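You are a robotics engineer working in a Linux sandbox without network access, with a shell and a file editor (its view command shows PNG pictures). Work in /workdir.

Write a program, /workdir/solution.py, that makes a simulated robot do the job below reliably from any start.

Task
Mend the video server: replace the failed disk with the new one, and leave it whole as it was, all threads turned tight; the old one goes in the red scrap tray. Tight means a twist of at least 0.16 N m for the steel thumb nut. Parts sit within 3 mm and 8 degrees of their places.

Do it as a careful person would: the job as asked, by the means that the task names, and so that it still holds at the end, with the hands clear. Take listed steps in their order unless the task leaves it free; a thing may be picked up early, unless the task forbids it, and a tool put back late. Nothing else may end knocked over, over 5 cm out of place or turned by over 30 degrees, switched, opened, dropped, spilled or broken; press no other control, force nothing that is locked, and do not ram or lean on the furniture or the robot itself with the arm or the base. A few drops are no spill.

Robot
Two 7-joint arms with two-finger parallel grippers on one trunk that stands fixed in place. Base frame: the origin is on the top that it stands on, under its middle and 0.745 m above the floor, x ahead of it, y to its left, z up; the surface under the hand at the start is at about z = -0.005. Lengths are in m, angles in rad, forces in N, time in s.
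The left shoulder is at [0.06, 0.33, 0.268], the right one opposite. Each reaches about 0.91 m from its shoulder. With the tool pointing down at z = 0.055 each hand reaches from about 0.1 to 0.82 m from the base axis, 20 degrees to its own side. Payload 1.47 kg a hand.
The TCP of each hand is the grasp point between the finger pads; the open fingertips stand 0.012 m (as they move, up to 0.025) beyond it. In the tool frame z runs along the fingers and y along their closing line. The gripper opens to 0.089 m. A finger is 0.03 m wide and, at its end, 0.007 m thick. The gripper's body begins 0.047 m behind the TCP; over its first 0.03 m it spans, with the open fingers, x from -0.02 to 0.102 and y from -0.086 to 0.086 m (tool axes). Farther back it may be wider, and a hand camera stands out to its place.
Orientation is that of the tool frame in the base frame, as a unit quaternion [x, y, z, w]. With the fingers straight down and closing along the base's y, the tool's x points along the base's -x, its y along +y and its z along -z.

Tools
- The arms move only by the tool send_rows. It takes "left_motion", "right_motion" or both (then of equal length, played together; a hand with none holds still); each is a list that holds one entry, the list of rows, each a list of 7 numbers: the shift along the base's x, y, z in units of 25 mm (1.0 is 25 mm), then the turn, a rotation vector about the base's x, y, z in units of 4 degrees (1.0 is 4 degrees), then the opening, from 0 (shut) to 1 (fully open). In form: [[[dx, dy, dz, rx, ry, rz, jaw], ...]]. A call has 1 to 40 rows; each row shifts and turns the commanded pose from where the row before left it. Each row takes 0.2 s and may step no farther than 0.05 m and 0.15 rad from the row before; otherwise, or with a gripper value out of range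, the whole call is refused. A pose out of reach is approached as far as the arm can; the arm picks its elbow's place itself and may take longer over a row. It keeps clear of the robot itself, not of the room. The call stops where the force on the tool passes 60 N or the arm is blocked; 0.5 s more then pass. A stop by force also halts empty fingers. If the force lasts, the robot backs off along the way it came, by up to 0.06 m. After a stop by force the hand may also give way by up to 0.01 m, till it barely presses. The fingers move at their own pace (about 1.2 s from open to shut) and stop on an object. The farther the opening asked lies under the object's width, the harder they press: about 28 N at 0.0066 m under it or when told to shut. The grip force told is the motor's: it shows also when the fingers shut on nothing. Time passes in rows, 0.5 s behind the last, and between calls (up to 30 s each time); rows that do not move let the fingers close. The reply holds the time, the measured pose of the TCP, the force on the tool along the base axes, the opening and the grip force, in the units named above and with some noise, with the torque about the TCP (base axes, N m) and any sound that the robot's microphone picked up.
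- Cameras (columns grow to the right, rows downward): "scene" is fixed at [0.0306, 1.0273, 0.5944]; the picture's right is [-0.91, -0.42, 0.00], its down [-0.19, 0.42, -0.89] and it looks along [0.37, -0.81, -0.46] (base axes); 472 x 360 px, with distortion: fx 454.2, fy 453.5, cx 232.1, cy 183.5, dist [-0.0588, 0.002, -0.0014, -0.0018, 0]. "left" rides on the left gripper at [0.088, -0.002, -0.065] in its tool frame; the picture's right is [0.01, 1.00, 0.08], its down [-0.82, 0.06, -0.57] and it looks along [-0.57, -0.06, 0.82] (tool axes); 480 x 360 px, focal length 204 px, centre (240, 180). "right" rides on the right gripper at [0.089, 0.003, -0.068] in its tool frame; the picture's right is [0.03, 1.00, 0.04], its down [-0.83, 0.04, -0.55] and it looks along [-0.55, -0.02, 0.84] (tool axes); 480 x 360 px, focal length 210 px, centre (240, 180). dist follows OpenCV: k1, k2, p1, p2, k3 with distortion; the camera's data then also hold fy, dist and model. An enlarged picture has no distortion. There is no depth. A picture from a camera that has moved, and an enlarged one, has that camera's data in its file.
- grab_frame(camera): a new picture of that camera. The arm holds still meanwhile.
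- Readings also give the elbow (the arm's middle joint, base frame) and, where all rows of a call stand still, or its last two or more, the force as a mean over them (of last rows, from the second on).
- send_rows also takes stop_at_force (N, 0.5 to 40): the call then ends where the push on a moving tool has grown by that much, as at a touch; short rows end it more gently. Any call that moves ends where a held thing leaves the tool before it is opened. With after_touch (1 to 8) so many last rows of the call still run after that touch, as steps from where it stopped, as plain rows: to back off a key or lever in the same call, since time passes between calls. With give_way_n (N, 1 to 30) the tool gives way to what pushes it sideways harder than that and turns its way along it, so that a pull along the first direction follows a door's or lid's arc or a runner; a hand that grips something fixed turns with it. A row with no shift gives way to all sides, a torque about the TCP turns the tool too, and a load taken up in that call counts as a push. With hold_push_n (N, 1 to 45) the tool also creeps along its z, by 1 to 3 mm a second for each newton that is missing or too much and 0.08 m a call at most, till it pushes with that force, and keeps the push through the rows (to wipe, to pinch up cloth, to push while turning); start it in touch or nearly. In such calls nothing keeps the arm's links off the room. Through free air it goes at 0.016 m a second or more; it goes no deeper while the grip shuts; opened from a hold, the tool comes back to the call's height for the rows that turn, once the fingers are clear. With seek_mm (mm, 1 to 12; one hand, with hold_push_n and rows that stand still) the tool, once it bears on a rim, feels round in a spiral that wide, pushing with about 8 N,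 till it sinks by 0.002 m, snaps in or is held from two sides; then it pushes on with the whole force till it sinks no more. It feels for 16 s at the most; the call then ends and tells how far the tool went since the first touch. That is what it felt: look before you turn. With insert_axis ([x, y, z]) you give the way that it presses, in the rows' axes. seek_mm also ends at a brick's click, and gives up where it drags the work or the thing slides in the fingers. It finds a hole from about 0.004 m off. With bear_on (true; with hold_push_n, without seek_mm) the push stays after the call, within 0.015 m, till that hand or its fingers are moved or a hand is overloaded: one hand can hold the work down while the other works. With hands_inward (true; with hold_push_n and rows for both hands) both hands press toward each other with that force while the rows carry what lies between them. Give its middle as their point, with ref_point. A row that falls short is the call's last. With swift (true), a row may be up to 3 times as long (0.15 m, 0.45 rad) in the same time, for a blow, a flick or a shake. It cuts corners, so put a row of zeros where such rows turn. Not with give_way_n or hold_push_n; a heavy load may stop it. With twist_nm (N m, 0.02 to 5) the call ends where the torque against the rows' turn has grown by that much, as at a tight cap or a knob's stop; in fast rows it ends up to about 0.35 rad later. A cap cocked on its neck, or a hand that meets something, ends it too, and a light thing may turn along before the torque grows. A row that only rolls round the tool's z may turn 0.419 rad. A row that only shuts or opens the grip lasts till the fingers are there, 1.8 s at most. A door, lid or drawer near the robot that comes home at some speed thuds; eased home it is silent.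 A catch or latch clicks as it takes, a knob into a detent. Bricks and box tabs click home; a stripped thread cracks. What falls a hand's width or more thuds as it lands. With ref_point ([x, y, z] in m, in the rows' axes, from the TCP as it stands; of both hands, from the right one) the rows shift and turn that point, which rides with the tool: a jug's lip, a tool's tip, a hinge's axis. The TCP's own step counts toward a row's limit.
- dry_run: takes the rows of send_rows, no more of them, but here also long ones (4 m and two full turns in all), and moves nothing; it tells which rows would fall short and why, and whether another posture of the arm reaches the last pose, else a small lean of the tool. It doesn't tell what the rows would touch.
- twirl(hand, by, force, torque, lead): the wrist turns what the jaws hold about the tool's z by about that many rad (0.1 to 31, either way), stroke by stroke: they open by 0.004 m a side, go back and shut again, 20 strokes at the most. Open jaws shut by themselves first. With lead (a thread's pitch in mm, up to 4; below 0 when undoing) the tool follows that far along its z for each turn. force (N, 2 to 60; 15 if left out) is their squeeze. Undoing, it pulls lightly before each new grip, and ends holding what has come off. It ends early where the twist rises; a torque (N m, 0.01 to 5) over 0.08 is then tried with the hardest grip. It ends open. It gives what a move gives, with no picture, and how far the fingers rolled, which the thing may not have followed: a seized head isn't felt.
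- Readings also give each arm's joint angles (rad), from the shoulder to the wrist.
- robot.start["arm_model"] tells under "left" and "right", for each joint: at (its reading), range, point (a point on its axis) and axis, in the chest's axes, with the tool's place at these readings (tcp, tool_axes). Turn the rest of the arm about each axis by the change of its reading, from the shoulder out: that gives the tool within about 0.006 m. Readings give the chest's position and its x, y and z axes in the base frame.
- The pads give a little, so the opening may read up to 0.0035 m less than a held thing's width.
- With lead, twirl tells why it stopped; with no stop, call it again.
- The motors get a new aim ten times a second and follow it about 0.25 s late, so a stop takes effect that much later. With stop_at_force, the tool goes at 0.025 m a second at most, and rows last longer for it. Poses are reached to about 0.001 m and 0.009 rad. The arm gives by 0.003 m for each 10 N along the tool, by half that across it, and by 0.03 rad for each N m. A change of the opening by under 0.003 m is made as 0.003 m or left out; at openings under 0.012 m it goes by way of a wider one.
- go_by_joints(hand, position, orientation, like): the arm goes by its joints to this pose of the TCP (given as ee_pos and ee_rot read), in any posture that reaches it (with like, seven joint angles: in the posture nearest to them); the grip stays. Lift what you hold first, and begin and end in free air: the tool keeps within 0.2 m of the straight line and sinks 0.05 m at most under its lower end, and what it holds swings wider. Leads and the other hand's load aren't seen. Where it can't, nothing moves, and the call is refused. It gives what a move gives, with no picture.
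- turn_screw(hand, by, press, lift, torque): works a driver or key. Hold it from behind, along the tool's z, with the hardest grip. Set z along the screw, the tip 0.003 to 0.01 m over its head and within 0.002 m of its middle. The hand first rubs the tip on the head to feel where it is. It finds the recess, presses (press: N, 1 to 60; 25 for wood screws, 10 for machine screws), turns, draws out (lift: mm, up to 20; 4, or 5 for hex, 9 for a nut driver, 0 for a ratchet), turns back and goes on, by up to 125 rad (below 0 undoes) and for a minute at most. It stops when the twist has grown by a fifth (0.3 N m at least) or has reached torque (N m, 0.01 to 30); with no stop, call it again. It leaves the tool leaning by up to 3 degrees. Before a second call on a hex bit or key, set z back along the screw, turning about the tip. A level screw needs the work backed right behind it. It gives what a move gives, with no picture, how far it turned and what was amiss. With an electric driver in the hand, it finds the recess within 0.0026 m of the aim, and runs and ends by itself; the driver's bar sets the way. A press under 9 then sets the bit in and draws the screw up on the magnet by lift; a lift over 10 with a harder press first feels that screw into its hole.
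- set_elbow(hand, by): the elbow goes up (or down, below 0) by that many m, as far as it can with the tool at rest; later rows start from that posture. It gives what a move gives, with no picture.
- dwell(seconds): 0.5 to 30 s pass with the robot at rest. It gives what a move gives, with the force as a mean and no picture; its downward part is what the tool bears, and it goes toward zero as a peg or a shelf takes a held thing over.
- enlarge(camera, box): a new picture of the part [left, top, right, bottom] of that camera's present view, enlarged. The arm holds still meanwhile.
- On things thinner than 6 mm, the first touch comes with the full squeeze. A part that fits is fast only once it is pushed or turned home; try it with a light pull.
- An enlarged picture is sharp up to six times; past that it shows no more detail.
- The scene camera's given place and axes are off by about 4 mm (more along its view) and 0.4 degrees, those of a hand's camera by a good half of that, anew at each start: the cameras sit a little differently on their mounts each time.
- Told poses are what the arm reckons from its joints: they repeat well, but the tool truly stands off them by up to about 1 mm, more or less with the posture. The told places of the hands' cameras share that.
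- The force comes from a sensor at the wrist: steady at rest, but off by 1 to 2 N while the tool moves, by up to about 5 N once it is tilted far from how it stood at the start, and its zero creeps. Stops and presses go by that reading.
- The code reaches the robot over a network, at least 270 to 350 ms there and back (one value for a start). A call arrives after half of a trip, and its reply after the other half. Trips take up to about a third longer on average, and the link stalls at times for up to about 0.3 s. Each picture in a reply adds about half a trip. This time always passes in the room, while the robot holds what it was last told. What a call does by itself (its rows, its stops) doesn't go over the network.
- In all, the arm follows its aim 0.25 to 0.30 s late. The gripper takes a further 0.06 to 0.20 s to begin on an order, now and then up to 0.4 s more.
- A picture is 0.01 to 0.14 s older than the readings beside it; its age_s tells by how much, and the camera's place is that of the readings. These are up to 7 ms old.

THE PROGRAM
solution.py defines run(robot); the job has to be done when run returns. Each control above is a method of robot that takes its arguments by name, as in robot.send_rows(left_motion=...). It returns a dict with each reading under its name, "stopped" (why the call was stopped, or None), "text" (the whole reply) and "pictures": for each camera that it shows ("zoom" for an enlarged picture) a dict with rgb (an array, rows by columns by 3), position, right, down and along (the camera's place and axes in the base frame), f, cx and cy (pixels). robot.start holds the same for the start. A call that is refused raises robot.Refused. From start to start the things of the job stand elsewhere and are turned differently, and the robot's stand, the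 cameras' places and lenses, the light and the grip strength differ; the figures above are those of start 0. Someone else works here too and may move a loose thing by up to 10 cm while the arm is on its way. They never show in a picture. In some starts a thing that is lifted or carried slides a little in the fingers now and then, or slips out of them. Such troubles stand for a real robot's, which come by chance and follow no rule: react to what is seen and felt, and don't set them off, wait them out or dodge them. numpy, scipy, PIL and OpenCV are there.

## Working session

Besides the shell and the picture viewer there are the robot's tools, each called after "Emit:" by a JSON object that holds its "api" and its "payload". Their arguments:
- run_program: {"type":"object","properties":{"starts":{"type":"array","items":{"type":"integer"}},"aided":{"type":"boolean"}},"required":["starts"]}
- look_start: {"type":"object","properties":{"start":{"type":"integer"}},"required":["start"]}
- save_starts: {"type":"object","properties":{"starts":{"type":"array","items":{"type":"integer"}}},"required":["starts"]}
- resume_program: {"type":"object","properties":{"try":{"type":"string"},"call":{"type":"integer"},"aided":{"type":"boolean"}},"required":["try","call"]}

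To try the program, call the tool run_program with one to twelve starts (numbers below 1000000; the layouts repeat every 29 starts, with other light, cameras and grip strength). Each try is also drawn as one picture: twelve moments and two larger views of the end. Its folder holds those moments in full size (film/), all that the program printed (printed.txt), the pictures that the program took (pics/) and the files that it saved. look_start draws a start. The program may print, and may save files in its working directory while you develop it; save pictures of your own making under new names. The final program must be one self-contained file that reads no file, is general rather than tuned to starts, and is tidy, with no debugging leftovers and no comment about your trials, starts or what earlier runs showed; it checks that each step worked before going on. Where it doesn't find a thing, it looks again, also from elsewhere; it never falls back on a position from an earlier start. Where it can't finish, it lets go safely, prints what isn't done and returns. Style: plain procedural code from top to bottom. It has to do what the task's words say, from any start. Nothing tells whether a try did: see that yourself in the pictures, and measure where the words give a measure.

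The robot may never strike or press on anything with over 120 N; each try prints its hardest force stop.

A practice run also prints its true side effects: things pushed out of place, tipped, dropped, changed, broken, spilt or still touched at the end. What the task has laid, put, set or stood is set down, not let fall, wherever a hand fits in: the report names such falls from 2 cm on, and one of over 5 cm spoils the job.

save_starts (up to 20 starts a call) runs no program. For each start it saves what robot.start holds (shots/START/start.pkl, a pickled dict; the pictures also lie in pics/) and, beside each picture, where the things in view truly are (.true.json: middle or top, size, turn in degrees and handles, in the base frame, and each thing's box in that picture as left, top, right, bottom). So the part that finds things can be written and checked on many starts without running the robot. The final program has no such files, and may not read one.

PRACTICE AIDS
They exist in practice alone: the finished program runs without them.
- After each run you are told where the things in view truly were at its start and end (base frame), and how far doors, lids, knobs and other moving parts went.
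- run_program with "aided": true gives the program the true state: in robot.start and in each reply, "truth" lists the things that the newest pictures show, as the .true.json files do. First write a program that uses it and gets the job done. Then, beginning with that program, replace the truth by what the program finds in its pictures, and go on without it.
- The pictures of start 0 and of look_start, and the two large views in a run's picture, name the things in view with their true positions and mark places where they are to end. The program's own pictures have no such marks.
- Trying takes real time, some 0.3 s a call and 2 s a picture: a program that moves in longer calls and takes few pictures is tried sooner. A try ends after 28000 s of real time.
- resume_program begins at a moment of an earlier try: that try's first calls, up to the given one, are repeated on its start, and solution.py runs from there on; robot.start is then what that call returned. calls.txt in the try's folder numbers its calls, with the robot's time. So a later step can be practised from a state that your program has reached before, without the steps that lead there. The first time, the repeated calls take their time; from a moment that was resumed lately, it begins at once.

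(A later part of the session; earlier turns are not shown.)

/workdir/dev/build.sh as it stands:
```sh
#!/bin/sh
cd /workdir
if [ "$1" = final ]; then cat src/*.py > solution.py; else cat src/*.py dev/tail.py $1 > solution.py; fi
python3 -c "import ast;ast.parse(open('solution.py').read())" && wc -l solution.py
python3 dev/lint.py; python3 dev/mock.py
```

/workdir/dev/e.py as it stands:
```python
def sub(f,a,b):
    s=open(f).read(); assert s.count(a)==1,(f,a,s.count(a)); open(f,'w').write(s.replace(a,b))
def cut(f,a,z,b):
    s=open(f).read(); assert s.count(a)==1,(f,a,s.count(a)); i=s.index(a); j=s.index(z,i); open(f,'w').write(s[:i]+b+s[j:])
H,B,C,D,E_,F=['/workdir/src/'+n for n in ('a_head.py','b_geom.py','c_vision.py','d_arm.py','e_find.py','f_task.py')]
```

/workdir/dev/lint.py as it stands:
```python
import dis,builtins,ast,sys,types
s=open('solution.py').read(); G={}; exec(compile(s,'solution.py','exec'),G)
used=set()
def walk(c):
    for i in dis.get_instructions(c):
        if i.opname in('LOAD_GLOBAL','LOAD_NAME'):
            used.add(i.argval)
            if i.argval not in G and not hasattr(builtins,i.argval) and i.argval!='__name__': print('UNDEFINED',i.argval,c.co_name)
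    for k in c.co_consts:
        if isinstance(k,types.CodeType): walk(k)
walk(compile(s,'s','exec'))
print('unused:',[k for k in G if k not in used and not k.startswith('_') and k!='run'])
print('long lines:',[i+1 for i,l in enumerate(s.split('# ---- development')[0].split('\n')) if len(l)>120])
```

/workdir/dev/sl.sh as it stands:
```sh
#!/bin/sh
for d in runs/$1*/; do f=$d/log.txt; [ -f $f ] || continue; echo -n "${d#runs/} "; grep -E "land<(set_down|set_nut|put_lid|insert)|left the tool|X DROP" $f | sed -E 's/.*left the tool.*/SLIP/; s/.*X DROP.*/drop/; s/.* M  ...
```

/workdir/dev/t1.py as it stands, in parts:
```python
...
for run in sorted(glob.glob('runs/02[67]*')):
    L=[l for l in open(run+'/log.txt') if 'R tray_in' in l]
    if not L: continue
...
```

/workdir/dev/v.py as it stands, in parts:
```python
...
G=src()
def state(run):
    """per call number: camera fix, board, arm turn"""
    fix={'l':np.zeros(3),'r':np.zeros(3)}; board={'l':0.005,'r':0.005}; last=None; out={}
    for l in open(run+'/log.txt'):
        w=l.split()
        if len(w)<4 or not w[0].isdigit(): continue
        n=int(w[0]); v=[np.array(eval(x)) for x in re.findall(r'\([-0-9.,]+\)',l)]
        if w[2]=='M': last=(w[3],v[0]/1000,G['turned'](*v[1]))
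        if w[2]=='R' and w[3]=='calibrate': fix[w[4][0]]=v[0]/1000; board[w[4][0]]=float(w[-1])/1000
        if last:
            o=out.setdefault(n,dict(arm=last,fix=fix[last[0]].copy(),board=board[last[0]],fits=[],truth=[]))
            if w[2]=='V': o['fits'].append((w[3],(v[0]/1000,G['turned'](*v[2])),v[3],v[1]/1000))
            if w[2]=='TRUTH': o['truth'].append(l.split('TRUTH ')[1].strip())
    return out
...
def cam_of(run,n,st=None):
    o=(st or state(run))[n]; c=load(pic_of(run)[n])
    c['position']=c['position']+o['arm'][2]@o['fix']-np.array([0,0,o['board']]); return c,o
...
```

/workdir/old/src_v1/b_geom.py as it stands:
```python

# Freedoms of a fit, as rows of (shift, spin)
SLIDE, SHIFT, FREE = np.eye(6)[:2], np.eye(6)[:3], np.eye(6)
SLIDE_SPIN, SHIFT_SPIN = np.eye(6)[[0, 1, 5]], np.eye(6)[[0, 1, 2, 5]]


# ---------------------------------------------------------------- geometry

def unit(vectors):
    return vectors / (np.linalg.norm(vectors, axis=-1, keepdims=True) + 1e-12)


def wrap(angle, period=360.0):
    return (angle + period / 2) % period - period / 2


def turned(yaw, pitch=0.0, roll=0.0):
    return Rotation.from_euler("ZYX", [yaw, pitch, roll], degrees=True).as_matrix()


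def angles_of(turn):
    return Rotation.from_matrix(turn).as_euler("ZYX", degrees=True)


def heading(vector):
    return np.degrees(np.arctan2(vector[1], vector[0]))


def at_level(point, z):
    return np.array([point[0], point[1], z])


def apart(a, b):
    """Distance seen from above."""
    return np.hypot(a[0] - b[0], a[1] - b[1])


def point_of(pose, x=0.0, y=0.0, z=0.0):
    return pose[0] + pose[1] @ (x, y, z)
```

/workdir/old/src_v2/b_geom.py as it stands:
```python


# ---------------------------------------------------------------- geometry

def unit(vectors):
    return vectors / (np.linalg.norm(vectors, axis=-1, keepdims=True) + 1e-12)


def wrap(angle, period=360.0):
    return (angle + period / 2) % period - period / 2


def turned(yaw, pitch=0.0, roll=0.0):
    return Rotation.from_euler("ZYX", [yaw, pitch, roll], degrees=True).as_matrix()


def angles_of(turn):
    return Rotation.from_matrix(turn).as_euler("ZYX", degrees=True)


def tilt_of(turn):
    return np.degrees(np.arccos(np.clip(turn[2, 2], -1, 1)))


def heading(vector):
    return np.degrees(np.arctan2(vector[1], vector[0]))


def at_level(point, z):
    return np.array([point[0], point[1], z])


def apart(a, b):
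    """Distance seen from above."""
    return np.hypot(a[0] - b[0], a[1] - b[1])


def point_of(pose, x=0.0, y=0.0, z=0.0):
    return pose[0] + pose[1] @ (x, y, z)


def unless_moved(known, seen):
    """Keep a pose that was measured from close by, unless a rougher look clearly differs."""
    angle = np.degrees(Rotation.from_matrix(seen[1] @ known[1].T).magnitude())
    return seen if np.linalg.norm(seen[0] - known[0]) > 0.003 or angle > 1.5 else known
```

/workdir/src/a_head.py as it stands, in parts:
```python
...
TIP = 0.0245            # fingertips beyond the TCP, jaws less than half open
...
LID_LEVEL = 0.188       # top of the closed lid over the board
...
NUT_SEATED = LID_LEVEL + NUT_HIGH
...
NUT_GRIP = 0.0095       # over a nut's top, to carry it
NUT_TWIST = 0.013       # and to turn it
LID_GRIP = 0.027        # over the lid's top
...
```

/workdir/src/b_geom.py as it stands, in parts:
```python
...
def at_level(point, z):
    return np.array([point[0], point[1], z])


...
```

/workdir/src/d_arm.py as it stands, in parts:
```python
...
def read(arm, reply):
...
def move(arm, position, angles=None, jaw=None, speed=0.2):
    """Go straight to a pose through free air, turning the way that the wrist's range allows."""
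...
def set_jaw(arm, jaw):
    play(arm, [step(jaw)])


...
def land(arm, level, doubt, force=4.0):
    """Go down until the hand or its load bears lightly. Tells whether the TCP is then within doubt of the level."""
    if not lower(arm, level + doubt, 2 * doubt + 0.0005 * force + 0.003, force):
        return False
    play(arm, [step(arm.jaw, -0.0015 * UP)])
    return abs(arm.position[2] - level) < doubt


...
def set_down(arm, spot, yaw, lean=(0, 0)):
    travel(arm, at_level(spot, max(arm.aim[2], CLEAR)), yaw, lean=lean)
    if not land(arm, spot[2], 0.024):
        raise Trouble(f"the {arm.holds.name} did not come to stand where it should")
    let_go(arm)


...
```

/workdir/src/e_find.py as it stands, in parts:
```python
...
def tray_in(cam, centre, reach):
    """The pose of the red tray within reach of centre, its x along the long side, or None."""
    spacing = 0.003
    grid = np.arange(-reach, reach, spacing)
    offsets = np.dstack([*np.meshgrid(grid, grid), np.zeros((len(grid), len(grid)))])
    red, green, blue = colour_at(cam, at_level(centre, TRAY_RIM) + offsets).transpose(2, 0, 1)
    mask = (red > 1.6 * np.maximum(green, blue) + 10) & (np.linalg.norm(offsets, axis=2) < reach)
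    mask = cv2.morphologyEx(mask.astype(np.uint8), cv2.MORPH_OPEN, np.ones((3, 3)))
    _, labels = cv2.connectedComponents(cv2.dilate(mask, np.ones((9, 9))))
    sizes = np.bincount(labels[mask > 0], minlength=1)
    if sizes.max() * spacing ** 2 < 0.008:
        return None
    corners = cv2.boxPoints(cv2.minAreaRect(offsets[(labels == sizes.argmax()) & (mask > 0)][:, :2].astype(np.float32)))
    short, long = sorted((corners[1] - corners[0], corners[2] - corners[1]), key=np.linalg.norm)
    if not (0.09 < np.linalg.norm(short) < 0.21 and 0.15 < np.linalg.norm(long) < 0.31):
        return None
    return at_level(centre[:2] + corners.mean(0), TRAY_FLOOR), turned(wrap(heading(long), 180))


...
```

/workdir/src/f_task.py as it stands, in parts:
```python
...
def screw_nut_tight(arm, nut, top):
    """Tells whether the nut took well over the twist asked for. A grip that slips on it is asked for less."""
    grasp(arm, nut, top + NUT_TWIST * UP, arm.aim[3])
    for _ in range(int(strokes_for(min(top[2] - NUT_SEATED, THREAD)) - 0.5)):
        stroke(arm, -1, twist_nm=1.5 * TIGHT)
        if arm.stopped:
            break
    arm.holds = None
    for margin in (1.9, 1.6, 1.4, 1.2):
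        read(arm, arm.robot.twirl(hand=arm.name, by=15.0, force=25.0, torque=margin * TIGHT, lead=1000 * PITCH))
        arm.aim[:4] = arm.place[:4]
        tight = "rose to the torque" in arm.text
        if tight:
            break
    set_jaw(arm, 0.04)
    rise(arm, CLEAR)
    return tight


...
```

View /workdir/dev/s.png

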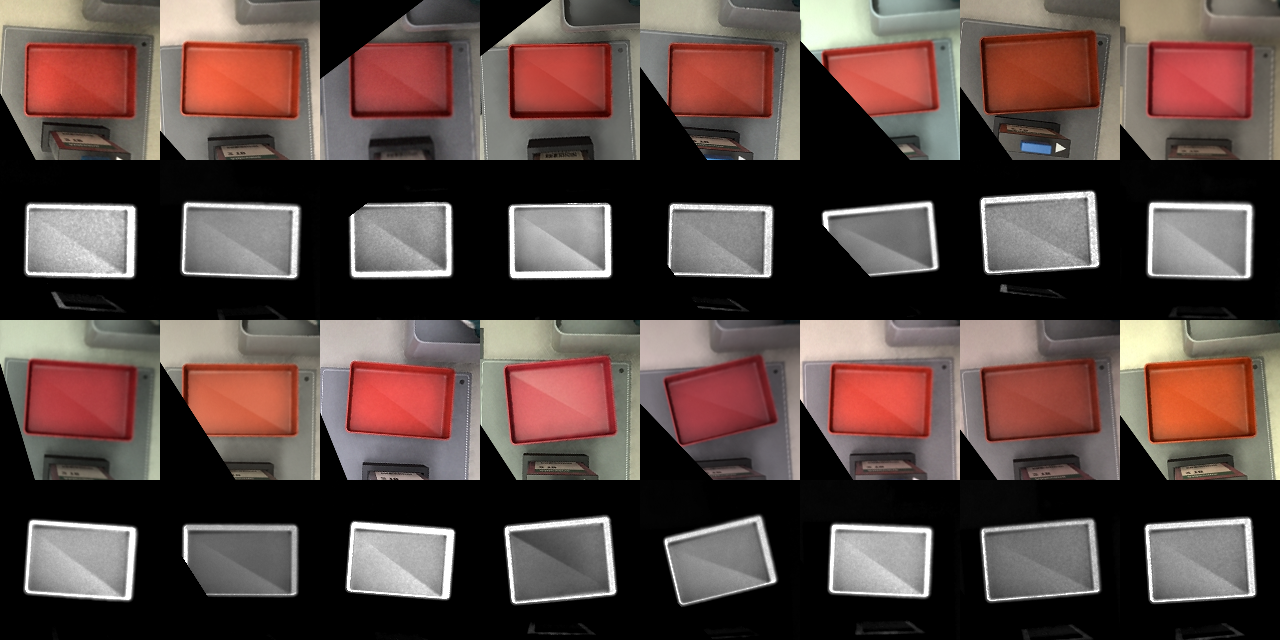

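```bash
cd /workdir && python3 - <<'E'
exec(open('dev/e.py').read())
sub(E_,'''    mask = (red > 1.6 * np.maximum(green, blue) + 10) & (np.linalg.norm(offsets, axis=2) < reach)
    mask = cv2.morphologyEx(mask.astype(np.uint8), cv2.MORPH_OPEN, np.ones((3, 3)))
''','''    redness = (red - 10) / (np.maximum(green, blue) + 1) * (np.linalg.norm(offsets, axis=2) < reach)
    mask = redness > max(1.3, (1 + np.percentile(redness, 96)) / 2)
    mask = cv2.morphologyEx(mask.astype(np.uint8), cv2.MORPH_OPEN, np.ones((5, 5)))
''')
sub(H,"NUT_TWIST = 0.013 ","NUT_TWIST = 0.014 ")
E
cat > dev/t2.py <<'E'
import sys; sys.path.insert(0,'dev')
from v import *
for run in sorted(glob.glob('runs/02[2-9]*')):
    L=[l for l in open(run+'/log.txt') if 'R tray_in' in l]; out=[]
    if not L: continue
    st=state(run)
    for l in L:
        n=int(l.split()[0]); cam,o=cam_of(run,n,st); t=G['tray_in'](cam,o['arm'][1],0.32)
        old=None if 'None' in l else np.array(eval(l.split()[4]))[:2]
        out.append(('none' if t is None else 'new') if (old is None or t is None) else int(round(np.linalg.norm(1000*t[0][:2]-old))))
    print(run[5:].replace('_start','/'),*out,end=' | ')
E
python3 dev/t2.py; grep -hE "M . screw_nut_tight" runs/02[2-7]*/log.txt | awk -F'[(,)]' '$4<214.7 || $4>219.5' | cut -c1-200 | sed 's/M l screw_nut_tight<put_nut_on//; s/stopped: the twist at the wrist/OK/' | cut -c1-130
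```

```text
022/19 2 1 1 | 022/20 0 0 | 022/21 0 0 | 022/22 0 0 | 022/23 0 0 | 022/24 0 0 | 024/1 0 0 0 | 024/19 1 0 1 1 | 024/2 1 2 1 2 | 024/22 0 0 | 024/24 0 1 | 024/26 0 0 | 024/27 1 1 0 1 | 024/28 0 0 | 024/3 0 0 | 024/40 0 0 0 | 025/29 0 0 0 | 025/30 0 0 | 025/31 2 1 2 1 0 | 025/32 0 0 | 025/33 0 0 0 | 025/34 1 2 1 6 2 5 | 025/36 1 2 1 | 025/37 0 0 | 025/38 0 0 0 | 025/39 0 0 | 026/14 0 1 0 | 026/22 0 0 | 026/27 1 0 2 | 026/29 0 0 0 | 026/30 0 0 | 026/32 0 0 | 026/33 0 0 0 0 0 | 026/34 0 2 1 | 026/35 0 1 | 026/36 1 0 | 026/7 1 1 | 027/100 1 1 | 027/102 0 1 0 | 027/103 17 0 | 027/104 1 1 | 027/105 0 0 | 027/106 1 1 2 | 027/107 0 0 | 027/108 0 0 | 027/110 0 1 | 027/111 0 1 | 027/112 0 0 | 027/113 0 1 | 297  830  (371.4,9.5,214.5) (176.6,0.2,-0.4) F(0.2,-0.1,0.0) T0.00 w35.2 fingers rolled: 7.086|strokes: 5|OK rose to the torque as
275  748  (365.7,43.2,220.6) (233.7,0.1,0.1) F(0.2,-0.5,0.7) T0.01 w36.7 fingers rolled: 8.378|strokes: 7|OK rose to the torque as
271  741  (331.5,19.9,219.7) (55.4,0.5,0.0) F(0.1,-0.8,0.0) T0.02 w35.5 fingers rolled: 2.688|strokes: 3|OK rose to the torque ask
263  772  (346.5,-17.6,214.0) (74.0,-0.8,-0.1) F(0.0,0.2,-0.1) T0.00 w36.4 fingers rolled: 12.043|strokes: 7|OK rose to the torque
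249  719  (379.7,27.1,214.5) (50.2,0.1,0.2) F(0.3,-0.6,-0.1) T0.00 w36.9 fingers rolled: 2.653|strokes: 4|OK rose to the torque as
295  899  (327.0,188.4,220.2) (68.0,-0.3,0.1) F(0.0,-0.4,0.4) T-0.02 w36.4 fingers rolled: 0.017|strokes: 2|OK rose to the torque 
298  911  (323.2,169.6,220.2) (31.3,0.5,-0.3) F(-0.1,0.1,0.0) T0.01 w36.4 fingers rolled: 13.073|strokes: 8
299  945  (322.6,169.9,220.3) (87.6,0.7,0.4) F(0.1,0.3,0.3) T0.01 w35.6 fingers rolled: 1.99|strokes: 5|OK rose to the torque aske
240  696  (351.6,-33.7,214.5) (107.0,-0.1,-0.2) F(0.1,0.5,0.4) T0.02 w36.4 fingers rolled: 7.243|strokes: 5|OK rose to the torque 
292  908  (353.2,168.0,214.6) (17.0,1.8,0.3) F(0.2,-0.3,0.0) T0.00 w36.3 fingers rolled: 6.964|strokes: 5|OK rose to the torque as
269  790  (296.6,-27.7,213.3) (81.2,-0.2,0.0) F(-0.2,0.8,-0.5) T-0.02 w35.3 fingers rolled: 10.28|strokes: 8|OK rose to the torque
242  715  (328.6,39.8,214.3) (89.8,-0.6,-0.1) F(-0.8,-0.1,-1.5) T0.01 w35.9 fingers rolled: 7.069|strokes: 6|OK rose to the torque
```

```bash
cd /workdir && python3 - <<'E'
exec(open('dev/e.py').read())
sub(D,"land(arm, spot[2], 0.024)","land(arm, spot[2], 0.02)")
sub(F,'''        tight = "rose to the torque" in arm.text
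        if tight:
            break
    set_jaw(arm, 0.04)
''','''        tight = "rose to the torque" in arm.text and arm.position[2] - TIP > LID_LEVEL + 0.002
        move(arm, at_level(top, NUT_SEATED + NUT_TWIST), jaw=nut.opening)
        if tight:
            break
''')
sub(F,'''"""Tells whether the nut took well over the twist asked for. A grip that slips on it is asked for less."""''','''"""Tells whether the nut took well over the twist asked for, with the fingertips clear of the lid."""''')
E
for r in 019_start10 024_start27 026_start33; do grep -B4 "r move<rise.*left the tool" runs/$r/log.txt | cut -c1-135 | sed 's/<scrap_failed_disk//'; done; grep -B1 "left the tool" runs/027_start105/log.txt | cut -c1-130
```

```text
120  355 M r strain (371.3,102.9,186.6) (188.4,0.1,-0.1) F(2.9,6.4,-12.2) T-0.05 w12.0 
121  356 M r strain (371.3,102.9,186.6) (188.3,0.1,0.1) F(0.9,3.1,-15.5) T-0.02 w12.0 
122  357 M r strain (371.3,102.9,186.6) (188.3,0.1,0.1) F(1.8,5.9,-21.3) T-0.01 w12.0 
123  358 M r strain (372.2,104.9,200.2) (188.4,0.1,0.4) F(0.2,-1.9,-4.6) T0.09 w12.0 heard: pop
124  360 M r move<rise (371.4,105.7,292.3) (188.4,0.2,-0.1) F(0.5,-0.1,-0.3) T0.01 w0.0 stopped in row 5 (right hand): the held thing l
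159  435 M r strain (350.5,49.1,187.2) (167.8,-0.0,-0.1) F(1.8,3.0,-5.0) T-0.15 w12.0 
160  436 M r strain (350.5,49.0,187.2) (167.8,0.0,0.0) F(4.7,4.7,-10.5) T-0.16 w12.0 
161  437 M r strain (350.5,49.2,187.3) (167.8,0.0,0.3) F(3.2,3.3,-13.9) T-0.19 w12.0 
162  438 M r strain (351.3,50.4,194.8) (168.1,-0.1,0.4) F(-0.2,-1.3,-8.2) T-0.06 w12.0 heard: pop
163  440 M r move<rise (351.3,51.4,271.6) (168.2,0.1,-0.1) F(0.2,-0.2,-0.2) T0.00 w0.0 stopped in row 4 (right hand): the held thing le
132  387 M r strain (351.2,129.2,187.4) (191.9,-0.1,-0.0) F(2.3,1.8,-5.5) T-0.11 w11.8 
133  388 M r strain (351.1,129.1,187.4) (191.9,0.0,0.0) F(3.5,4.0,-12.4) T-0.13 w11.8 
134  389 M r strain (351.1,129.1,187.4) (191.9,-0.1,-0.0) F(2.8,4.5,-16.6) T-0.14 w11.8 
135  390 M r strain (352.2,130.0,195.6) (192.1,-0.3,0.2) F(0.4,0.0,-9.0) T0.01 w11.8 heard: pop
136  392 M r move<rise (352.5,130.3,271.0) (192.1,0.1,-0.1) F(0.3,0.1,0.3) T0.01 w0.0 stopped in row 4 (right hand): the held thing lef
112  331 M l move<travel (335.2,492.3,254.3) (90.4,-0.0,0.3) F(0.1,0.0,-2.8) T0.01 w13.9 
113  338 M l lower<land (334.8,492.2,100.8) (90.4,-0.0,0.3) F(0.2,0.1,-0.4) T0.02 w0.0 stopped in row 8 (left hand): the held thin
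```

```bash
cd /workdir && sh dev/build.sh
```

```text
1221 solution.py
unused: []
long lines: []
mock: 220 calls 561s: The server is mended.
mock faults ok
```

Emit:
{"api": "run_program", "payload": {"starts": [201,202,203,204,205,206,207,208,209,211,212,214]}}

```text
start 201: the program ran to its end; ended at 871 s after 309 calls; force stops 0; side effects: none; picture: runs/028_start201/film.png
truly, at the start (base frame, m): server lid middle [0.354, 0.067, 0.202], turned -102.0 degrees; new disk middle [0.329, -0.126, 0.089], turned 86.0 degrees; steel thumb nut middle [0.374, 0.159, 0.201], turned -102.0 degrees; steel thumb nut middle [0.333, -0.025, 0.201], turned -102.0 degrees; red scrap tray top [0.311, -0.282, 0.009], turned -91.0 degrees; video server middle [0.354, 0.067, 0.104], turned -102.0 degrees; red scrap tray middle [0.311, -0.282, 0.022], turned -91.0 degrees
truly, at the end (base frame, m): server lid middle [0.354, 0.067, 0.202], turned -102.0 degrees; steel thumb nut middle [0.374, 0.159, 0.201], turned -26.0 degrees; steel thumb nut middle [0.333, -0.025, 0.201], turned -24.0 degrees; failed disk middle [0.31, -0.284, 0.093], turned -90.0 degrees; red scrap tray top [0.311, -0.282, 0.009], turned -91.0 degrees; red scrap tray middle [0.311, -0.282, 0.022], turned -91.0 degrees; teal t-shirt middle [0.481, -0.554, 0.04], its own corners (two of the hem, then the upper outer ends) [[0.471, -0.683, 0.001], [0.459, -0.541, 0.0], [0.6, -0.663, 0.0], [0.415, -0.625, 0.0]], the middle of its top edge [0.523, -0.425, 0.003], 13% lying open; grey tote middle [0.502, -0.555, 0.041], turned -4.0 degrees; server leaflet middle [0.663, 0.339, 0.127], turned -95.0 degrees
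The server is mended.

start 202: the program ran to its end; ended at 959 s after 331 calls; force stops 0; side effects: none; picture: runs/028_start202/film.png
truly, at the start (base frame, m): server lid middle [0.325, 0.097, 0.199], turned -82.0 degrees; new disk middle [0.351, -0.078, 0.087], turned 94.0 degrees; steel thumb nut middle [0.312, 0.19, 0.198], turned -82.0 degrees; steel thumb nut middle [0.337, 0.004, 0.198], turned -82.0 degrees; red scrap tray top [0.368, -0.234, 0.006], turned 93.0 degrees; video server middle [0.325, 0.097, 0.102], turned -82.0 degrees; red scrap tray middle [0.368, -0.234, 0.02], turned 93.0 degrees; grey kitting board middle [0.339, 0.112, 0.017], turned -86.0 degrees
truly, at the end (base frame, m): server lid middle [0.326, 0.098, 0.199], turned -82.0 degrees; steel thumb nut middle [0.312, 0.19, 0.198], turned -9.0 degrees; failed disk middle [0.367, -0.233, 0.091], turned -87.0 degrees; red scrap tray top [0.368, -0.234, 0.006], turned 93.0 degrees; red scrap tray middle [0.368, -0.234, 0.02], turned 93.0 degrees; server leaflet middle [0.604, 0.475, 0.125], turned -89.0 degrees; teal t-shirt middle [0.56, -0.481, 0.037], its own corners (two of the hem, then the upper outer ends) [[0.567, -0.61, -0.002], [0.537, -0.471, -0.003], [0.692, -0.572, -0.003], [0.504, -0.56, -0.003]], the middle of its top edge [0.584, -0.347, 0.001], 13% lying open; grey tote middle [0.581, -0.479, 0.035], turned 4.0 degrees
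taking off the lid: the lid slipped out of the fingers
The server is mended.

start 203: the program ran to its end; ended at 945 s after 321 calls; force stops 0; side effects: none; picture: runs/028_start203/film.png
truly, at the start (base frame, m): server lid middle [0.355, 0.097, 0.202], turned -73.0 degrees; new disk middle [0.359, -0.093, 0.089], turned -85.0 degrees; steel thumb nut middle [0.328, 0.187, 0.201], turned -73.0 degrees; steel thumb nut middle [0.382, 0.007, 0.201], turned -73.0 degrees; red scrap tray top [0.373, -0.237, 0.009], turned 96.0 degrees; video server middle [0.355, 0.097, 0.104], turned -73.0 degrees; red scrap tray middle [0.373, -0.237, 0.021], turned 96.0 degrees
truly, at the end (base frame, m): server lid middle [0.354, 0.099, 0.202], turned -74.0 degrees; steel thumb nut middle [0.328, 0.188, 0.201], turned -5.0 degrees; steel thumb nut middle [0.38, 0.007, 0.201], turned -4.0 degrees; failed disk middle [0.372, -0.236, 0.093], turned -85.0 degrees; red scrap tray top [0.373, -0.237, 0.009], turned 96.0 degrees; red scrap tray middle [0.373, -0.237, 0.021], turned 96.0 degrees; server leaflet middle [0.603, 0.474, 0.127], turned -84.0 degrees; teal t-shirt middle [0.583, -0.488, 0.04], its own corners (two of the hem, then the upper outer ends) [[0.594, -0.617, 0.001], [0.559, -0.479, 0.0], [0.718, -0.575, 0.0], [0.529, -0.57, 0.0]], the middle of its top edge [0.601, -0.353, 0.004], 13% lying open; grey tote middle [0.603, -0.486, 0.043], turned 6.0 degrees
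The server is mended.

start 204: the program ran to its end; ended at 969 s after 340 calls; force stops 0; side effects: none; picture: runs/028_start204/film.png
truly, at the start (base frame, m): server lid middle [0.377, 0.136, 0.202], turned -98.0 degrees; new disk middle [0.352, -0.056, 0.09], turned 85.0 degrees; steel thumb nut middle [0.391, 0.229, 0.201], turned -98.0 degrees; steel thumb nut middle [0.364, 0.043, 0.201], turned -98.0 degrees; red scrap tray top [0.34, -0.2, 0.009], turned 88.0 degrees; video server middle [0.377, 0.136, 0.105], turned -98.0 degrees; red scrap tray middle [0.34, -0.2, 0.022], turned 88.0 degrees; grey kitting board middle [0.367, 0.134, 0.02], turned -95.0 degrees
truly, at the end (base frame, m): server lid middle [0.378, 0.137, 0.202], turned -98.0 degrees; steel thumb nut middle [0.391, 0.229, 0.201], turned 164.0 degrees; steel thumb nut middle [0.364, 0.043, 0.201], turned -26.0 degrees; failed disk middle [0.34, -0.199, 0.094], turned -92.0 degrees; red scrap tray top [0.34, -0.2, 0.009], turned 88.0 degrees; red scrap tray middle [0.34, -0.2, 0.022], turned 88.0 degrees; teal t-shirt middle [0.502, -0.485, 0.04], its own corners (two of the hem, then the upper outer ends) [[0.491, -0.613, 0.001], [0.48, -0.471, 0.0], [0.62, -0.594, 0.0], [0.436, -0.555, 0.0]], the middle of its top edge [0.545, -0.355, 0.004], 13% lying open; grey tote middle [0.523, -0.486, 0.039], turned -5.0 degrees; video server middle [0.378, 0.136, 0.105], turned -98.0 degrees; server leaflet middle [0.693, 0.445, 0.128], turned -94.0 degrees
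The server is mended.

start 205: the program ran to its end; ended at 954 s after 314 calls; force stops 0; side effects: none; picture: runs/028_start205/film.png
truly, at the start (base frame, m): server lid middle [0.325, 0.114, 0.203], turned -86.0 degrees; new disk middle [0.32, -0.104, 0.091], turned 90.0 degrees; steel thumb nut middle [0.319, 0.208, 0.202], turned -86.0 degrees; steel thumb nut middle [0.331, 0.02, 0.202], turned -86.0 degrees; red scrap tray top [0.309, -0.252, 0.01], turned 90.0 degrees; video server middle [0.325, 0.114, 0.106], turned -86.0 degrees; grey kitting board middle [0.32, 0.086, 0.021], turned -90.0 degrees; red scrap tray middle [0.309, -0.252, 0.023], turned 90.0 degrees; terminal block middle [0.404, 0.287, 0.749], turned -90.0 degrees; green kitting board middle [0.505, 0.087, 0.736], turned -90.0 degrees; steel power box middle [0.505, 0.087, 0.774], turned -90.0 degrees; terminal block middle [0.404, 0.324, 0.749], turned -90.0 degrees; terminal block middle [0.404, 0.361, 0.749], turned -90.0 degrees
truly, at the end (base frame, m): server lid middle [0.325, 0.114, 0.203], turned -86.0 degrees; steel thumb nut middle [0.319, 0.208, 0.202], turned -21.0 degrees; steel thumb nut middle [0.332, 0.02, 0.202], turned -129.0 degrees; failed disk middle [0.307, -0.253, 0.094], turned -90.0 degrees; red scrap tray top [0.309, -0.252, 0.01], turned 90.0 degrees; red scrap tray middle [0.309, -0.252, 0.023], turned 90.0 degrees; server leaflet middle [0.611, 0.448, 0.129], turned -89.0 degrees; teal t-shirt middle [0.506, -0.519, 0.041], its own corners (two of the hem, then the upper outer ends) [[0.505, -0.647, 0.002], [0.483, -0.507, 0.001], [0.632, -0.618, 0.001], [0.445, -0.595, 0.001]], the middle of its top edge [0.537, -0.386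, 0.004], 13% lying open; grey tote middle [0.526, -0.518, 0.039], turned 0.0 degrees; terminal block middle [0.404, 0.472, 0.749], turned -90.0 degrees; terminal block middle [0.404, 0.435, 0.749], turned -90.0 degrees; terminal block middle [0.404, 0.398, 0.749], turned -90.0 degrees; terminal block middle [0.404, 0.361, 0.749], turned -90.0 degrees; video server middle [0.325, 0.114, 0.105], turned -86.0 degrees
The server is mended.

start 206: the program ran to its end; ended at 964 s after 309 calls; force stops 0; side effects: none; picture: runs/028_start206/film.png
truly, at the start (base frame, m): server lid middle [0.335, 0.076, 0.204], turned -83.0 degrees; new disk middle [0.346, -0.143, 0.092], turned 93.0 degrees; steel thumb nut middle [0.323, 0.169, 0.203], turned -83.0 degrees; steel thumb nut middle [0.347, -0.017, 0.203], turned -83.0 degrees; red scrap tray top [0.361, -0.269, 0.012], turned 95.0 degrees; video server middle [0.335, 0.076, 0.107], turned -83.0 degrees; red scrap tray middle [0.361, -0.269, 0.026], turned 95.0 degrees; grey kitting board middle [0.337, 0.047, 0.022], turned -87.0 degrees
truly, at the end (base frame, m): server lid middle [0.335, 0.076, 0.204], turned -83.0 degrees; steel thumb nut middle [0.323, 0.169, 0.203], turned -123.0 degrees; steel thumb nut middle [0.347, -0.017, 0.203], turned -122.0 degrees; failed disk middle [0.36, -0.269, 0.096], turned -85.0 degrees; red scrap tray top [0.361, -0.269, 0.012], turned 95.0 degrees; red scrap tray middle [0.361, -0.269, 0.026], turned 95.0 degrees; server leaflet middle [0.614, 0.39, 0.13], turned -87.0 degrees; teal t-shirt middle [0.55, -0.549, 0.042], its own corners (two of the hem, then the upper outer ends) [[0.555, -0.678, 0.003], [0.526, -0.539, 0.003], [0.681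, -0.642, 0.003], [0.493, -0.628, 0.003]], the middle of its top edge [0.575, -0.415, 0.006], 13% lying open
The server is mended.

start 207: the program ran to its end; ended at 887 s after 313 calls; force stops 0; side effects: none; picture: runs/028_start207/film.png
truly, at the start (base frame, m): server lid middle [0.346, 0.146, 0.205], turned -78.0 degrees; new disk middle [0.348, -0.03, 0.093], turned 94.0 degrees; steel thumb nut middle [0.327, 0.238, 0.204], turned -78.0 degrees; steel thumb nut middle [0.365, 0.054, 0.204], turned -78.0 degrees; red scrap tray top [0.364, -0.17, 0.012], turned 97.0 degrees; video server middle [0.346, 0.146, 0.108], turned -78.0 degrees; teal t-shirt middle [0.56, -0.432, 0.043], its own corners (two of the hem, then the upper outer ends) [[0.568, -0.561, 0.004], [0.536, -0.422, 0.004], [0.693, -0.523, 0.003], [0.504, -0.512, 0.003]], the middle of its top edge [0.583, -0.298, 0.007], 13% lying open; grey tote middle [0.581, -0.431, 0.044], turned 4.0 degrees; terminal block middle [0.407, 0.365, 0.751], turned -86.0 degrees; red scrap tray middle [0.364, -0.17, 0.025], turned 97.0 degrees; terminal block middle [0.405, 0.401, 0.751], turned -86.0 degrees; terminal block middle [0.402, 0.438, 0.751], turned -86.0 degrees; grey kitting board middle [0.336, 0.159, 0.023], turned -86.0 degrees; terminal block middle [0.4, 0.475, 0.751], turned -86.0 degrees; green kitting board middle [0.52, 0.172, 0.738], turned -86.0 degrees; steel power box middle [0.52, 0.172, 0.776], turned -86.0 degrees
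truly, at the end (base frame, m): server lid middle [0.346, 0.147, 0.205], turned -78.0 degrees; steel thumb nut middle [0.327, 0.239, 0.204], turned -20.0 degrees; steel thumb nut middle [0.366, 0.055, 0.204], turned -11.0 degrees; failed disk middle [0.364, -0.173, 0.096], turned -84.0 degrees; red scrap tray top [0.364, -0.17, 0.012], turned 97.0 degrees; red scrap tray middle [0.364, -0.17, 0.025], turned 97.0 degrees; server leaflet middle [0.604, 0.478, 0.131], turned -84.0 degrees; teal t-shirt middle [0.56, -0.432, 0.043], its own corners (two of the hem, then the upper outer ends) [[0.568, -0.561, 0.004], [0.536, -0.422, 0.004], [0.693, -0.523, 0.003], [0.504, -0.512, 0.003]], the middle of its top edge [0.583, -0.298, 0.007], 13% lying open; video server middle [0.347, 0.147, 0.108], turned -78.0 degrees; grey tote middle [0.581, -0.431, 0.044], turned 4.0 degrees; terminal block middle [0.4, 0.475, 0.751], turned -86.0 degrees; terminal block middle [0.397, 0.512, 0.751], turned -86.0 degrees; terminal block middle [0.402, 0.438, 0.751], turned -86.0 degrees; terminal block middle [0.395, 0.549, 0.751], turned -86.0 degrees; terminal block middle [0.405, 0.401, 0.751], turned -86.0 degrees; terminal block middle [0.407, 0.365, 0.751], turned -86.0 degrees
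The server is mended.

start 208: the program ran to its end; ended at 1559 s after 580 calls; force stops 0; side effects: none; picture: runs/028_start208/film.png
truly, at the start (base frame, m): server lid middle [0.39, 0.124, 0.197], turned -94.0 degrees; new disk middle [0.388, -0.044, 0.085], turned 94.0 degrees; steel thumb nut middle [0.396, 0.217, 0.196], turned -94.0 degrees; steel thumb nut middle [0.384, 0.03, 0.196], turned -94.0 degrees; red scrap tray top [0.398, -0.162, 0.004], turned 91.0 degrees; video server middle [0.39, 0.124, 0.1], turned -94.0 degrees; grey kitting board middle [0.375, 0.146, 0.015], turned -86.0 degrees; green kitting board middle [0.56, 0.158, 0.73], turned -86.0 degrees
truly, at the end (base frame, m): server lid middle [0.389, 0.124, 0.197], turned -94.0 degrees; steel thumb nut middle [0.396, 0.218, 0.196], turned 70.0 degrees; steel thumb nut middle [0.383, 0.031, 0.196], turned 105.0 degrees; failed disk middle [0.397, -0.16, 0.089], turned -90.0 degrees; red scrap tray top [0.398, -0.162, 0.004], turned 91.0 degrees; red scrap tray middle [0.398, -0.162, 0.017], turned 91.0 degrees; server leaflet middle [0.643, 0.506, 0.123], turned -89.0 degrees; teal t-shirt middle [0.599, -0.446, 0.035], its own corners (two of the hem, then the upper outer ends) [[0.607, -0.575, -0.004], [0.576, -0.436, -0.004], [0.732, -0.537, -0.004], [0.544, -0.526, -0.005]], the middle of its top edge [0.622, -0.312, -0.001], 13% lying open; terminal block middle [0.434, 0.535, 0.743], turned -86.0 degrees; video server middle [0.39, 0.124, 0.1], turned -94.0 degrees; grey tote middle [0.62, -0.444, 0.038], turned 4.0 degrees
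putting on the lid: the lid slipped out of the fingers
screwing on the right nut: the right nut slipped out of the fingers
screwing on the left nut: the left nut slipped out of the fingers
screwing on the left nut: the left nut slipped out of the fingers
The server is mended.

start 209: the program ran to its end; ended at 880 s after 312 calls; force stops 0; side effects: none; picture: runs/028_start209/film.png
truly, at the start (base frame, m): server lid middle [0.361, 0.06, 0.202], turned -96.0 degrees; new disk middle [0.347, -0.102, 0.09], turned 87.0 degrees; steel thumb nut middle [0.37, 0.153, 0.201], turned -96.0 degrees; steel thumb nut middle [0.352, -0.034, 0.201], turned -96.0 degrees; red scrap tray top [0.346, -0.246, 0.009], turned 92.0 degrees; video server middle [0.361, 0.06, 0.105], turned -96.0 degrees; grey kitting board middle [0.356, 0.088, 0.02], turned -93.0 degrees; red scrap tray middle [0.346, -0.246, 0.022], turned 92.0 degrees
truly, at the end (base frame, m): server lid middle [0.362, 0.061, 0.202], turned -96.0 degrees; steel thumb nut middle [0.371, 0.153, 0.201], turned -32.0 degrees; steel thumb nut middle [0.351, -0.034, 0.201], turned -20.0 degrees; failed disk middle [0.345, -0.246, 0.093], turned -89.0 degrees; red scrap tray top [0.346, -0.245, 0.009], turned 92.0 degrees; red scrap tray middle [0.346, -0.245, 0.022], turned 92.0 degrees; teal t-shirt middle [0.511, -0.526, 0.04], its own corners (two of the hem, then the upper outer ends) [[0.504, -0.655, 0.001], [0.488, -0.513, 0.001], [0.632, -0.631, 0.001], [0.446, -0.599, 0.0]], the middle of its top edge [0.549, -0.395, 0.004], 13% lying open; grey tote middle [0.531, -0.527, 0.043], turned -3.0 degrees; server leaflet middle [0.671, 0.384, 0.128], turned -92.0 degrees
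The server is mended.

start 211: the program ran to its end; ended at 885 s after 321 calls; force stops 0; side effects: none; picture: runs/028_start211/film.png
truly, at the start (base frame, m): server lid middle [0.385, 0.125, 0.206], turned -96.0 degrees; new disk middle [0.368, -0.081, 0.094], turned 85.0 degrees; steel thumb nut middle [0.395, 0.218, 0.205], turned -96.0 degrees; steel thumb nut middle [0.375, 0.031, 0.205], turned -96.0 degrees; red scrap tray top [0.369, -0.209, 0.013], turned 86.0 degrees; terminal block middle [0.484, 0.301, 0.752], turned -95.0 degrees; terminal block middle [0.487, 0.338, 0.752], turned -95.0 degrees; green kitting board middle [0.568, 0.093, 0.739], turned -95.0 degrees; terminal block middle [0.49, 0.375, 0.752], turned -95.0 degrees; terminal block middle [0.493, 0.411, 0.752], turned -95.0 degrees; video server middle [0.385, 0.125, 0.109], turned -96.0 degrees; terminal block middle [0.496, 0.448, 0.752], turned -95.0 degrees
truly, at the end (base frame, m): server lid middle [0.386, 0.125, 0.206], turned -96.0 degrees; steel thumb nut middle [0.395, 0.218, 0.205], turned -16.0 degrees; steel thumb nut middle [0.375, 0.031, 0.205], turned -36.0 degrees; failed disk middle [0.37, -0.209, 0.097], turned -95.0 degrees; red scrap tray top [0.369, -0.209, 0.013], turned 86.0 degrees; red scrap tray middle [0.369, -0.209, 0.026], turned 86.0 degrees; teal t-shirt middle [0.519, -0.51, 0.044], its own corners (two of the hem, then the upper outer ends) [[0.508, -0.638, 0.004], [0.497, -0.497, 0.004], [0.637, -0.619, 0.004], [0.452, -0.581, 0.004]], the middle of its top edge [0.561, -0.381, 0.007], 13% lying open; grey tote middle [0.54, -0.511, 0.042], turned -5.0 degrees; video server middle [0.385, 0.125, 0.108], turned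 -96.0 degrees
The server is mended.

start 212: the program ran to its end; ended at 880 s after 314 calls; force stops 0; side effects: none; picture: runs/028_start212/film.png
truly, at the start (base frame, m): server lid middle [0.355, 0.08, 0.2], turned -79.0 degrees; new disk middle [0.366, -0.109, 0.088], turned 96.0 degrees; steel thumb nut middle [0.337, 0.172, 0.199], turned -79.0 degrees; steel thumb nut middle [0.374, -0.013, 0.199], turned -79.0 degrees; red scrap tray top [0.394, -0.229, 0.007], turned 102.0 degrees; video server middle [0.355, 0.08, 0.103], turned -79.0 degrees; red scrap tray middle [0.394, -0.229, 0.021], turned 102.0 degrees; grey kitting board middle [0.345, 0.08, 0.018], turned -84.0 degrees
truly, at the end (base frame, m): server lid middle [0.356, 0.079, 0.2], turned -79.0 degrees; steel thumb nut middle [0.337, 0.172, 0.199], turned -12.0 degrees; steel thumb nut middle [0.374, -0.013, 0.199], turned -13.0 degrees; failed disk middle [0.394, -0.23, 0.092], turned -78.0 degrees; red scrap tray top [0.394, -0.229, 0.007], turned 102.0 degrees; red scrap tray middle [0.394, -0.229, 0.021], turned 102.0 degrees; server leaflet middle [0.611, 0.411, 0.126], turned -84.0 degrees; teal t-shirt middle [0.594, -0.502, 0.038], its own corners (two of the hem, then the upper outer ends) [[0.607, -0.63, -0.001], [0.57, -0.493, -0.002], [0.731, -0.587, -0.002], [0.542, -0.584, -0.002]], the middle of its top edge [0.611, -0.367, 0.002], 13% lying open
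taking off the lid: the lid slipped out of the fingers
The server is mended.

start 214: the program ran to its end; ended at 892 s after 309 calls; force stops 0; side effects: none; picture: runs/028_start214/film.png
truly, at the start (base frame, m): server lid middle [0.4, 0.125, 0.198], turned -102.0 degrees; new disk middle [0.379, -0.069, 0.086], turned 87.0 degrees; steel thumb nut middle [0.419, 0.217, 0.197], turned -102.0 degrees; steel thumb nut middle [0.381, 0.033, 0.197], turned -102.0 degrees; red scrap tray top [0.384, -0.203, 0.005], turned 85.0 degrees; video server middle [0.4, 0.125, 0.101], turned -102.0 degrees; red scrap tray middle [0.384, -0.203, 0.02], turned 85.0 degrees; grey kitting board middle [0.39, 0.12, 0.016], turned -93.0 degrees
truly, at the end (base frame, m): server lid middle [0.4, 0.126, 0.198], turned -102.0 degrees; steel thumb nut middle [0.42, 0.217, 0.197], turned -32.0 degrees; steel thumb nut middle [0.381, 0.033, 0.197], turned -32.0 degrees; failed disk middle [0.385, -0.203, 0.09], turned -95.0 degrees; red scrap tray top [0.384, -0.203, 0.005], turned 85.0 degrees; red scrap tray middle [0.384, -0.203, 0.02], turned 85.0 degrees; teal t-shirt middle [0.538, -0.495, 0.036], its own corners (two of the hem, then the upper outer ends) [[0.53, -0.624, -0.003], [0.516, -0.482, -0.004], [0.659, -0.602, -0.004], [0.473, -0.567, -0.004]], the middle of its top edge [0.578, -0.365, 0.0], 13% lying open; grey tote middle [0.559, -0.496, 0.036], turned -3.0 degrees; video server middle [0.401, 0.125, 0.101], turned -102.0 degrees; server leaflet middle [0.693, 0.435, 0.124], turned -93.0 degrees
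The server is mended.
```

```bash
cd /workdir && sh dev/sl.sh 028; for d in runs/028*/; do echo -n "${d#runs/028_start} "; grep -E "M . screw_nut_tight.*rolled" $d/log.txt | sed -E 's/.*(rose to the torque).*/OK/; s/.* M .*/no/' | tr '\n' ' '; grep -c "snap" $d/log.txt | tr '\n' ' '; grep "R feel_level" $d/log.txt | tail -n +5 | awk '{printf "%s ",$5}'; echo; done; cat > dev/m.py <<'E'
import glob,re,sys,collections,numpy as np
D=collections.defaultdict(list)
for f in sorted(glob.glob(f'runs/{sys.argv[1]}*/log.txt')):
    L=[l for l in open(f) if 'TRUTH' not in l]; last=''
    for i,l in enumerate(L):
        if ' M ' in l: last=l
        if ' V ' in l:
            m=l.split()[3]
            if m in('far_nut_edges','whole_nut_edges'): continue
            s=[float(x) for x in re.findall(r'\(([-\d.,]+)\)',l)[3].split(',')]
            z=float(re.findall(r'\(([-\d.,]+)\)',last)[0].split(',')[2]); w=float(re.search(r' w([\d.]+)',last).group(1))
            D[(m[:10],last.split()[3],'hi' if z>380 else 'wide' if z>350 else 'mid' if z>270 else 'low','held' if w<30 else '')].append((s[0],f.split('/')[1][9:]+':'+l.split()[0]))
for k,v in sorted(D.items()):
    v.sort(); print(*k,len(v),'med',v[len(v)//2][0],*[f'{a}@{b}' for a,b in v[:5]])
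E
python3 dev/m.py "02[78]"
```

```text
028_start201/ 23:25.1 23:25.5 14:30.0 12:178.8 12:187.8 14:216.0 23:219.7 23:219.8 
028_start202/ 24:25.4 23:25.5 SLIP 14:30.1 12:182.4 12:187.5 14:219.4 23:219.9 23:221.9 24:220.0 
028_start203/ 23:25.5 23:25.1 14:30.3 12:177.7 12:186.0 14:216.8 23:220.1 23:221.9 23:220.2 
028_start204/ 23:25.1 23:25.2 14:29.0 12:178.4 12:186.4 14:215.8 23:219.3 23:29.7 23:219.7 
028_start205/ 23:24.8 23:24.9 13:29.5 12:179.6 12:193.1 13:215.4 24:219.7 23:221.6 23:219.5 
028_start206/ 23:25.2 23:25.0 14:29.3 11:180.4 11:187.4 14:214.8 23:219.8 23:221.6 23:219.6 
028_start207/ 23:25.4 23:25.2 14:38.2 12:178.7 12:187.6 14:216.5 23:219.9 23:219.7 
028_start208/ 23:25.7 23:31.6 14:29.3 12:177.8 12:187.2 SLIP 14:215.8 SLIP 25:29.4 22:23.5 23:219.2 SLIP 24:23.8 23:23.9 SLIP 24:24.2 22:24.4 23:219.1 
028_start209/ 23:25.3 23:25.3 13:30.1 12:178.2 12:185.7 13:216.5 23:219.7 23:219.7 
028_start211/ 23:25.4 23:25.5 14:29.4 12:178.5 12:187.1 14:215.1 24:219.9 23:222.0 23:220.0 
028_start212/ 23:25.2 23:25.3 SLIP 14:29.2 12:178.4 12:187.0 14:216.0 23:219.7 23:219.8 
028_start214/ 24:25.5 23:25.2 14:29.1 12:179.1 12:187.3 14:216.0 23:219.9 24:219.6 
201/ OK OK 1 0.1812 0.1689 0.1813 0.2043 0.2042 
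202/ OK OK 1 0.1813 0.1690 0.1814 0.2041 0.2039 
203/ OK OK 1 0.1810 0.1688 0.1812 0.2041 0.2043 
204/ OK OK 1 0.1812 0.1691 0.1812 0.2037 0.2041 
205/ OK OK 1 0.1814 0.1690 0.1812 0.2041 0.2041 
206/ OK no OK 1 0.1813 0.1689 0.1814 0.2038 0.2039 
207/ OK OK 1 0.1815 0.1692 0.1815 0.2040 0.2041 
208/ OK no OK 1 0.1812 0.1691 0.1813 0.2042 0.2038 
209/ OK OK 1 0.1811 0.1689 0.1812 0.2041 0.2042 
211/ OK OK 1 0.1813 0.1688 0.1813 0.2041 0.2043 
212/ OK OK 1 0.1813 0.1690 0.1813 0.2039 0.2041 
214/ OK OK 1 0.1810 0.1690 0.1811 0.2040 0.2041 
bore_edges l low held 101 med 0.91 0.84@209:227 0.85@103:279 0.85@208:243 0.85@211:225 0.85@214:278
closed_ser l wide  24 med 0.67 0.58@106:28 0.58@204:28 0.59@203:28 0.6@100:28 0.6@102:28
closed_ser r wide  24 med 0.64 0.55@102:5 0.6@103:5 0.6@205:5 0.61@208:5 0.61@211:5
disk_top_e r low  24 med 0.75 0.71@203:163 0.72@111:159 0.72@206:159 0.72@212:169 0.73@104:157
disk_top_e r wide  24 med 0.6 0.51@208:157 0.53@214:154 0.56@204:150 0.56@211:155 0.58@110:153
held_disk_ r hi held 24 med 0.81 0.65@203:170 0.77@105:180 0.78@103:170 0.79@104:164 0.79@212:176
lid_edges l low  27 med 0.64 0.58@204:199 0.59@106:197 0.59@209:198 0.6@102:191 0.6@202:124
lid_edges l low held 24 med 0.57 0.43@113:205 0.48@111:199 0.52@103:203 0.52@108:193 0.53@100:201
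lid_edges l mid  128 med 0.62 0.35@212:112 0.36@105:116 0.41@202:120 0.53@104:203 0.53@104:229
lid_edges l wide  6 med 0.67 0.21@212:114 0.34@105:118 0.39@202:122 0.67@212:114 0.75@105:118
nut_top_ed l low  340 med 0.77 0.18@107:204 0.18@203:219 0.2@112:210 0.2@113:214 0.21@105:223
nut_top_ed r low  96 med 0.74 0.63@105:13 0.63@201:7 0.65@110:7 0.67@102:13 0.67@204:7
partial l mid  25 med 0.73 0.67@201:189 0.7@205:193 0.7@208:206 0.71@102:185 0.71@108:180
partial r hi held 24 med 0.63 0.58@111:165 0.61@201:170 0.62@104:163 0.62@113:170 0.62@209:166
partial r mid  72 med 0.73 0.66@105:133 0.67@105:138 0.67@105:162 0.68@212:130 0.69@102:117
stud_edges l low  50 med 0.73 0.57@106:193 0.63@112:190 0.64@104:185 0.64@108:182 0.64@203:199
stud_edges l low held 49 med 0.74 0.66@205:280 0.67@113:280 0.67@207:282 0.68@102:271 0.68@103:278
```

```bash
cd /workdir && for d in runs/02[678]*/; do grep -B1 -A1 " V lid_edges" $d/log.txt | grep -A1 "w1[34]\." | grep " V " | sed -E 's/.* (d\([^)]*\)) .* \(([0-9.,]*)\) .*/\2/' | tr '\n' ' '; done; echo; python3 dev/v.py 113:205 111:199 208:157
```

```text
0.53,0.34,0.33,0.31 0.57,0.37,0.34,0.25 0.52,0.33,0.32,0.29 0.59,0.56,0.23,0.16 0.58,0.35,0.30,0.25 0.53,0.35,0.32,0.20 0.57,0.31,0.31,0.23 0.52,0.36,0.33,0.30 0.58,0.39,0.37,0.28 0.48,0.48,0.35,0.26 0.59,0.37,0.33,0.26 0.43,0.35,0.34,0.33 0.63,0.42,0.40,0.31 0.56,0.42,0.40,0.31 0.58,0.39,0.34,0.33 0.57,0.33,0.30,0.29 0.56,0.40,0.33,0.29 0.60,0.35,0.35,0.31 0.58,0.42,0.38,0.34 0.63,0.39,0.34,0.32 0.55,0.38,0.33,0.30 0.55,0.35,0.31,0.26 0.61,0.33,0.33,0.28 0.53,0.35,0.34,0.34 
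```

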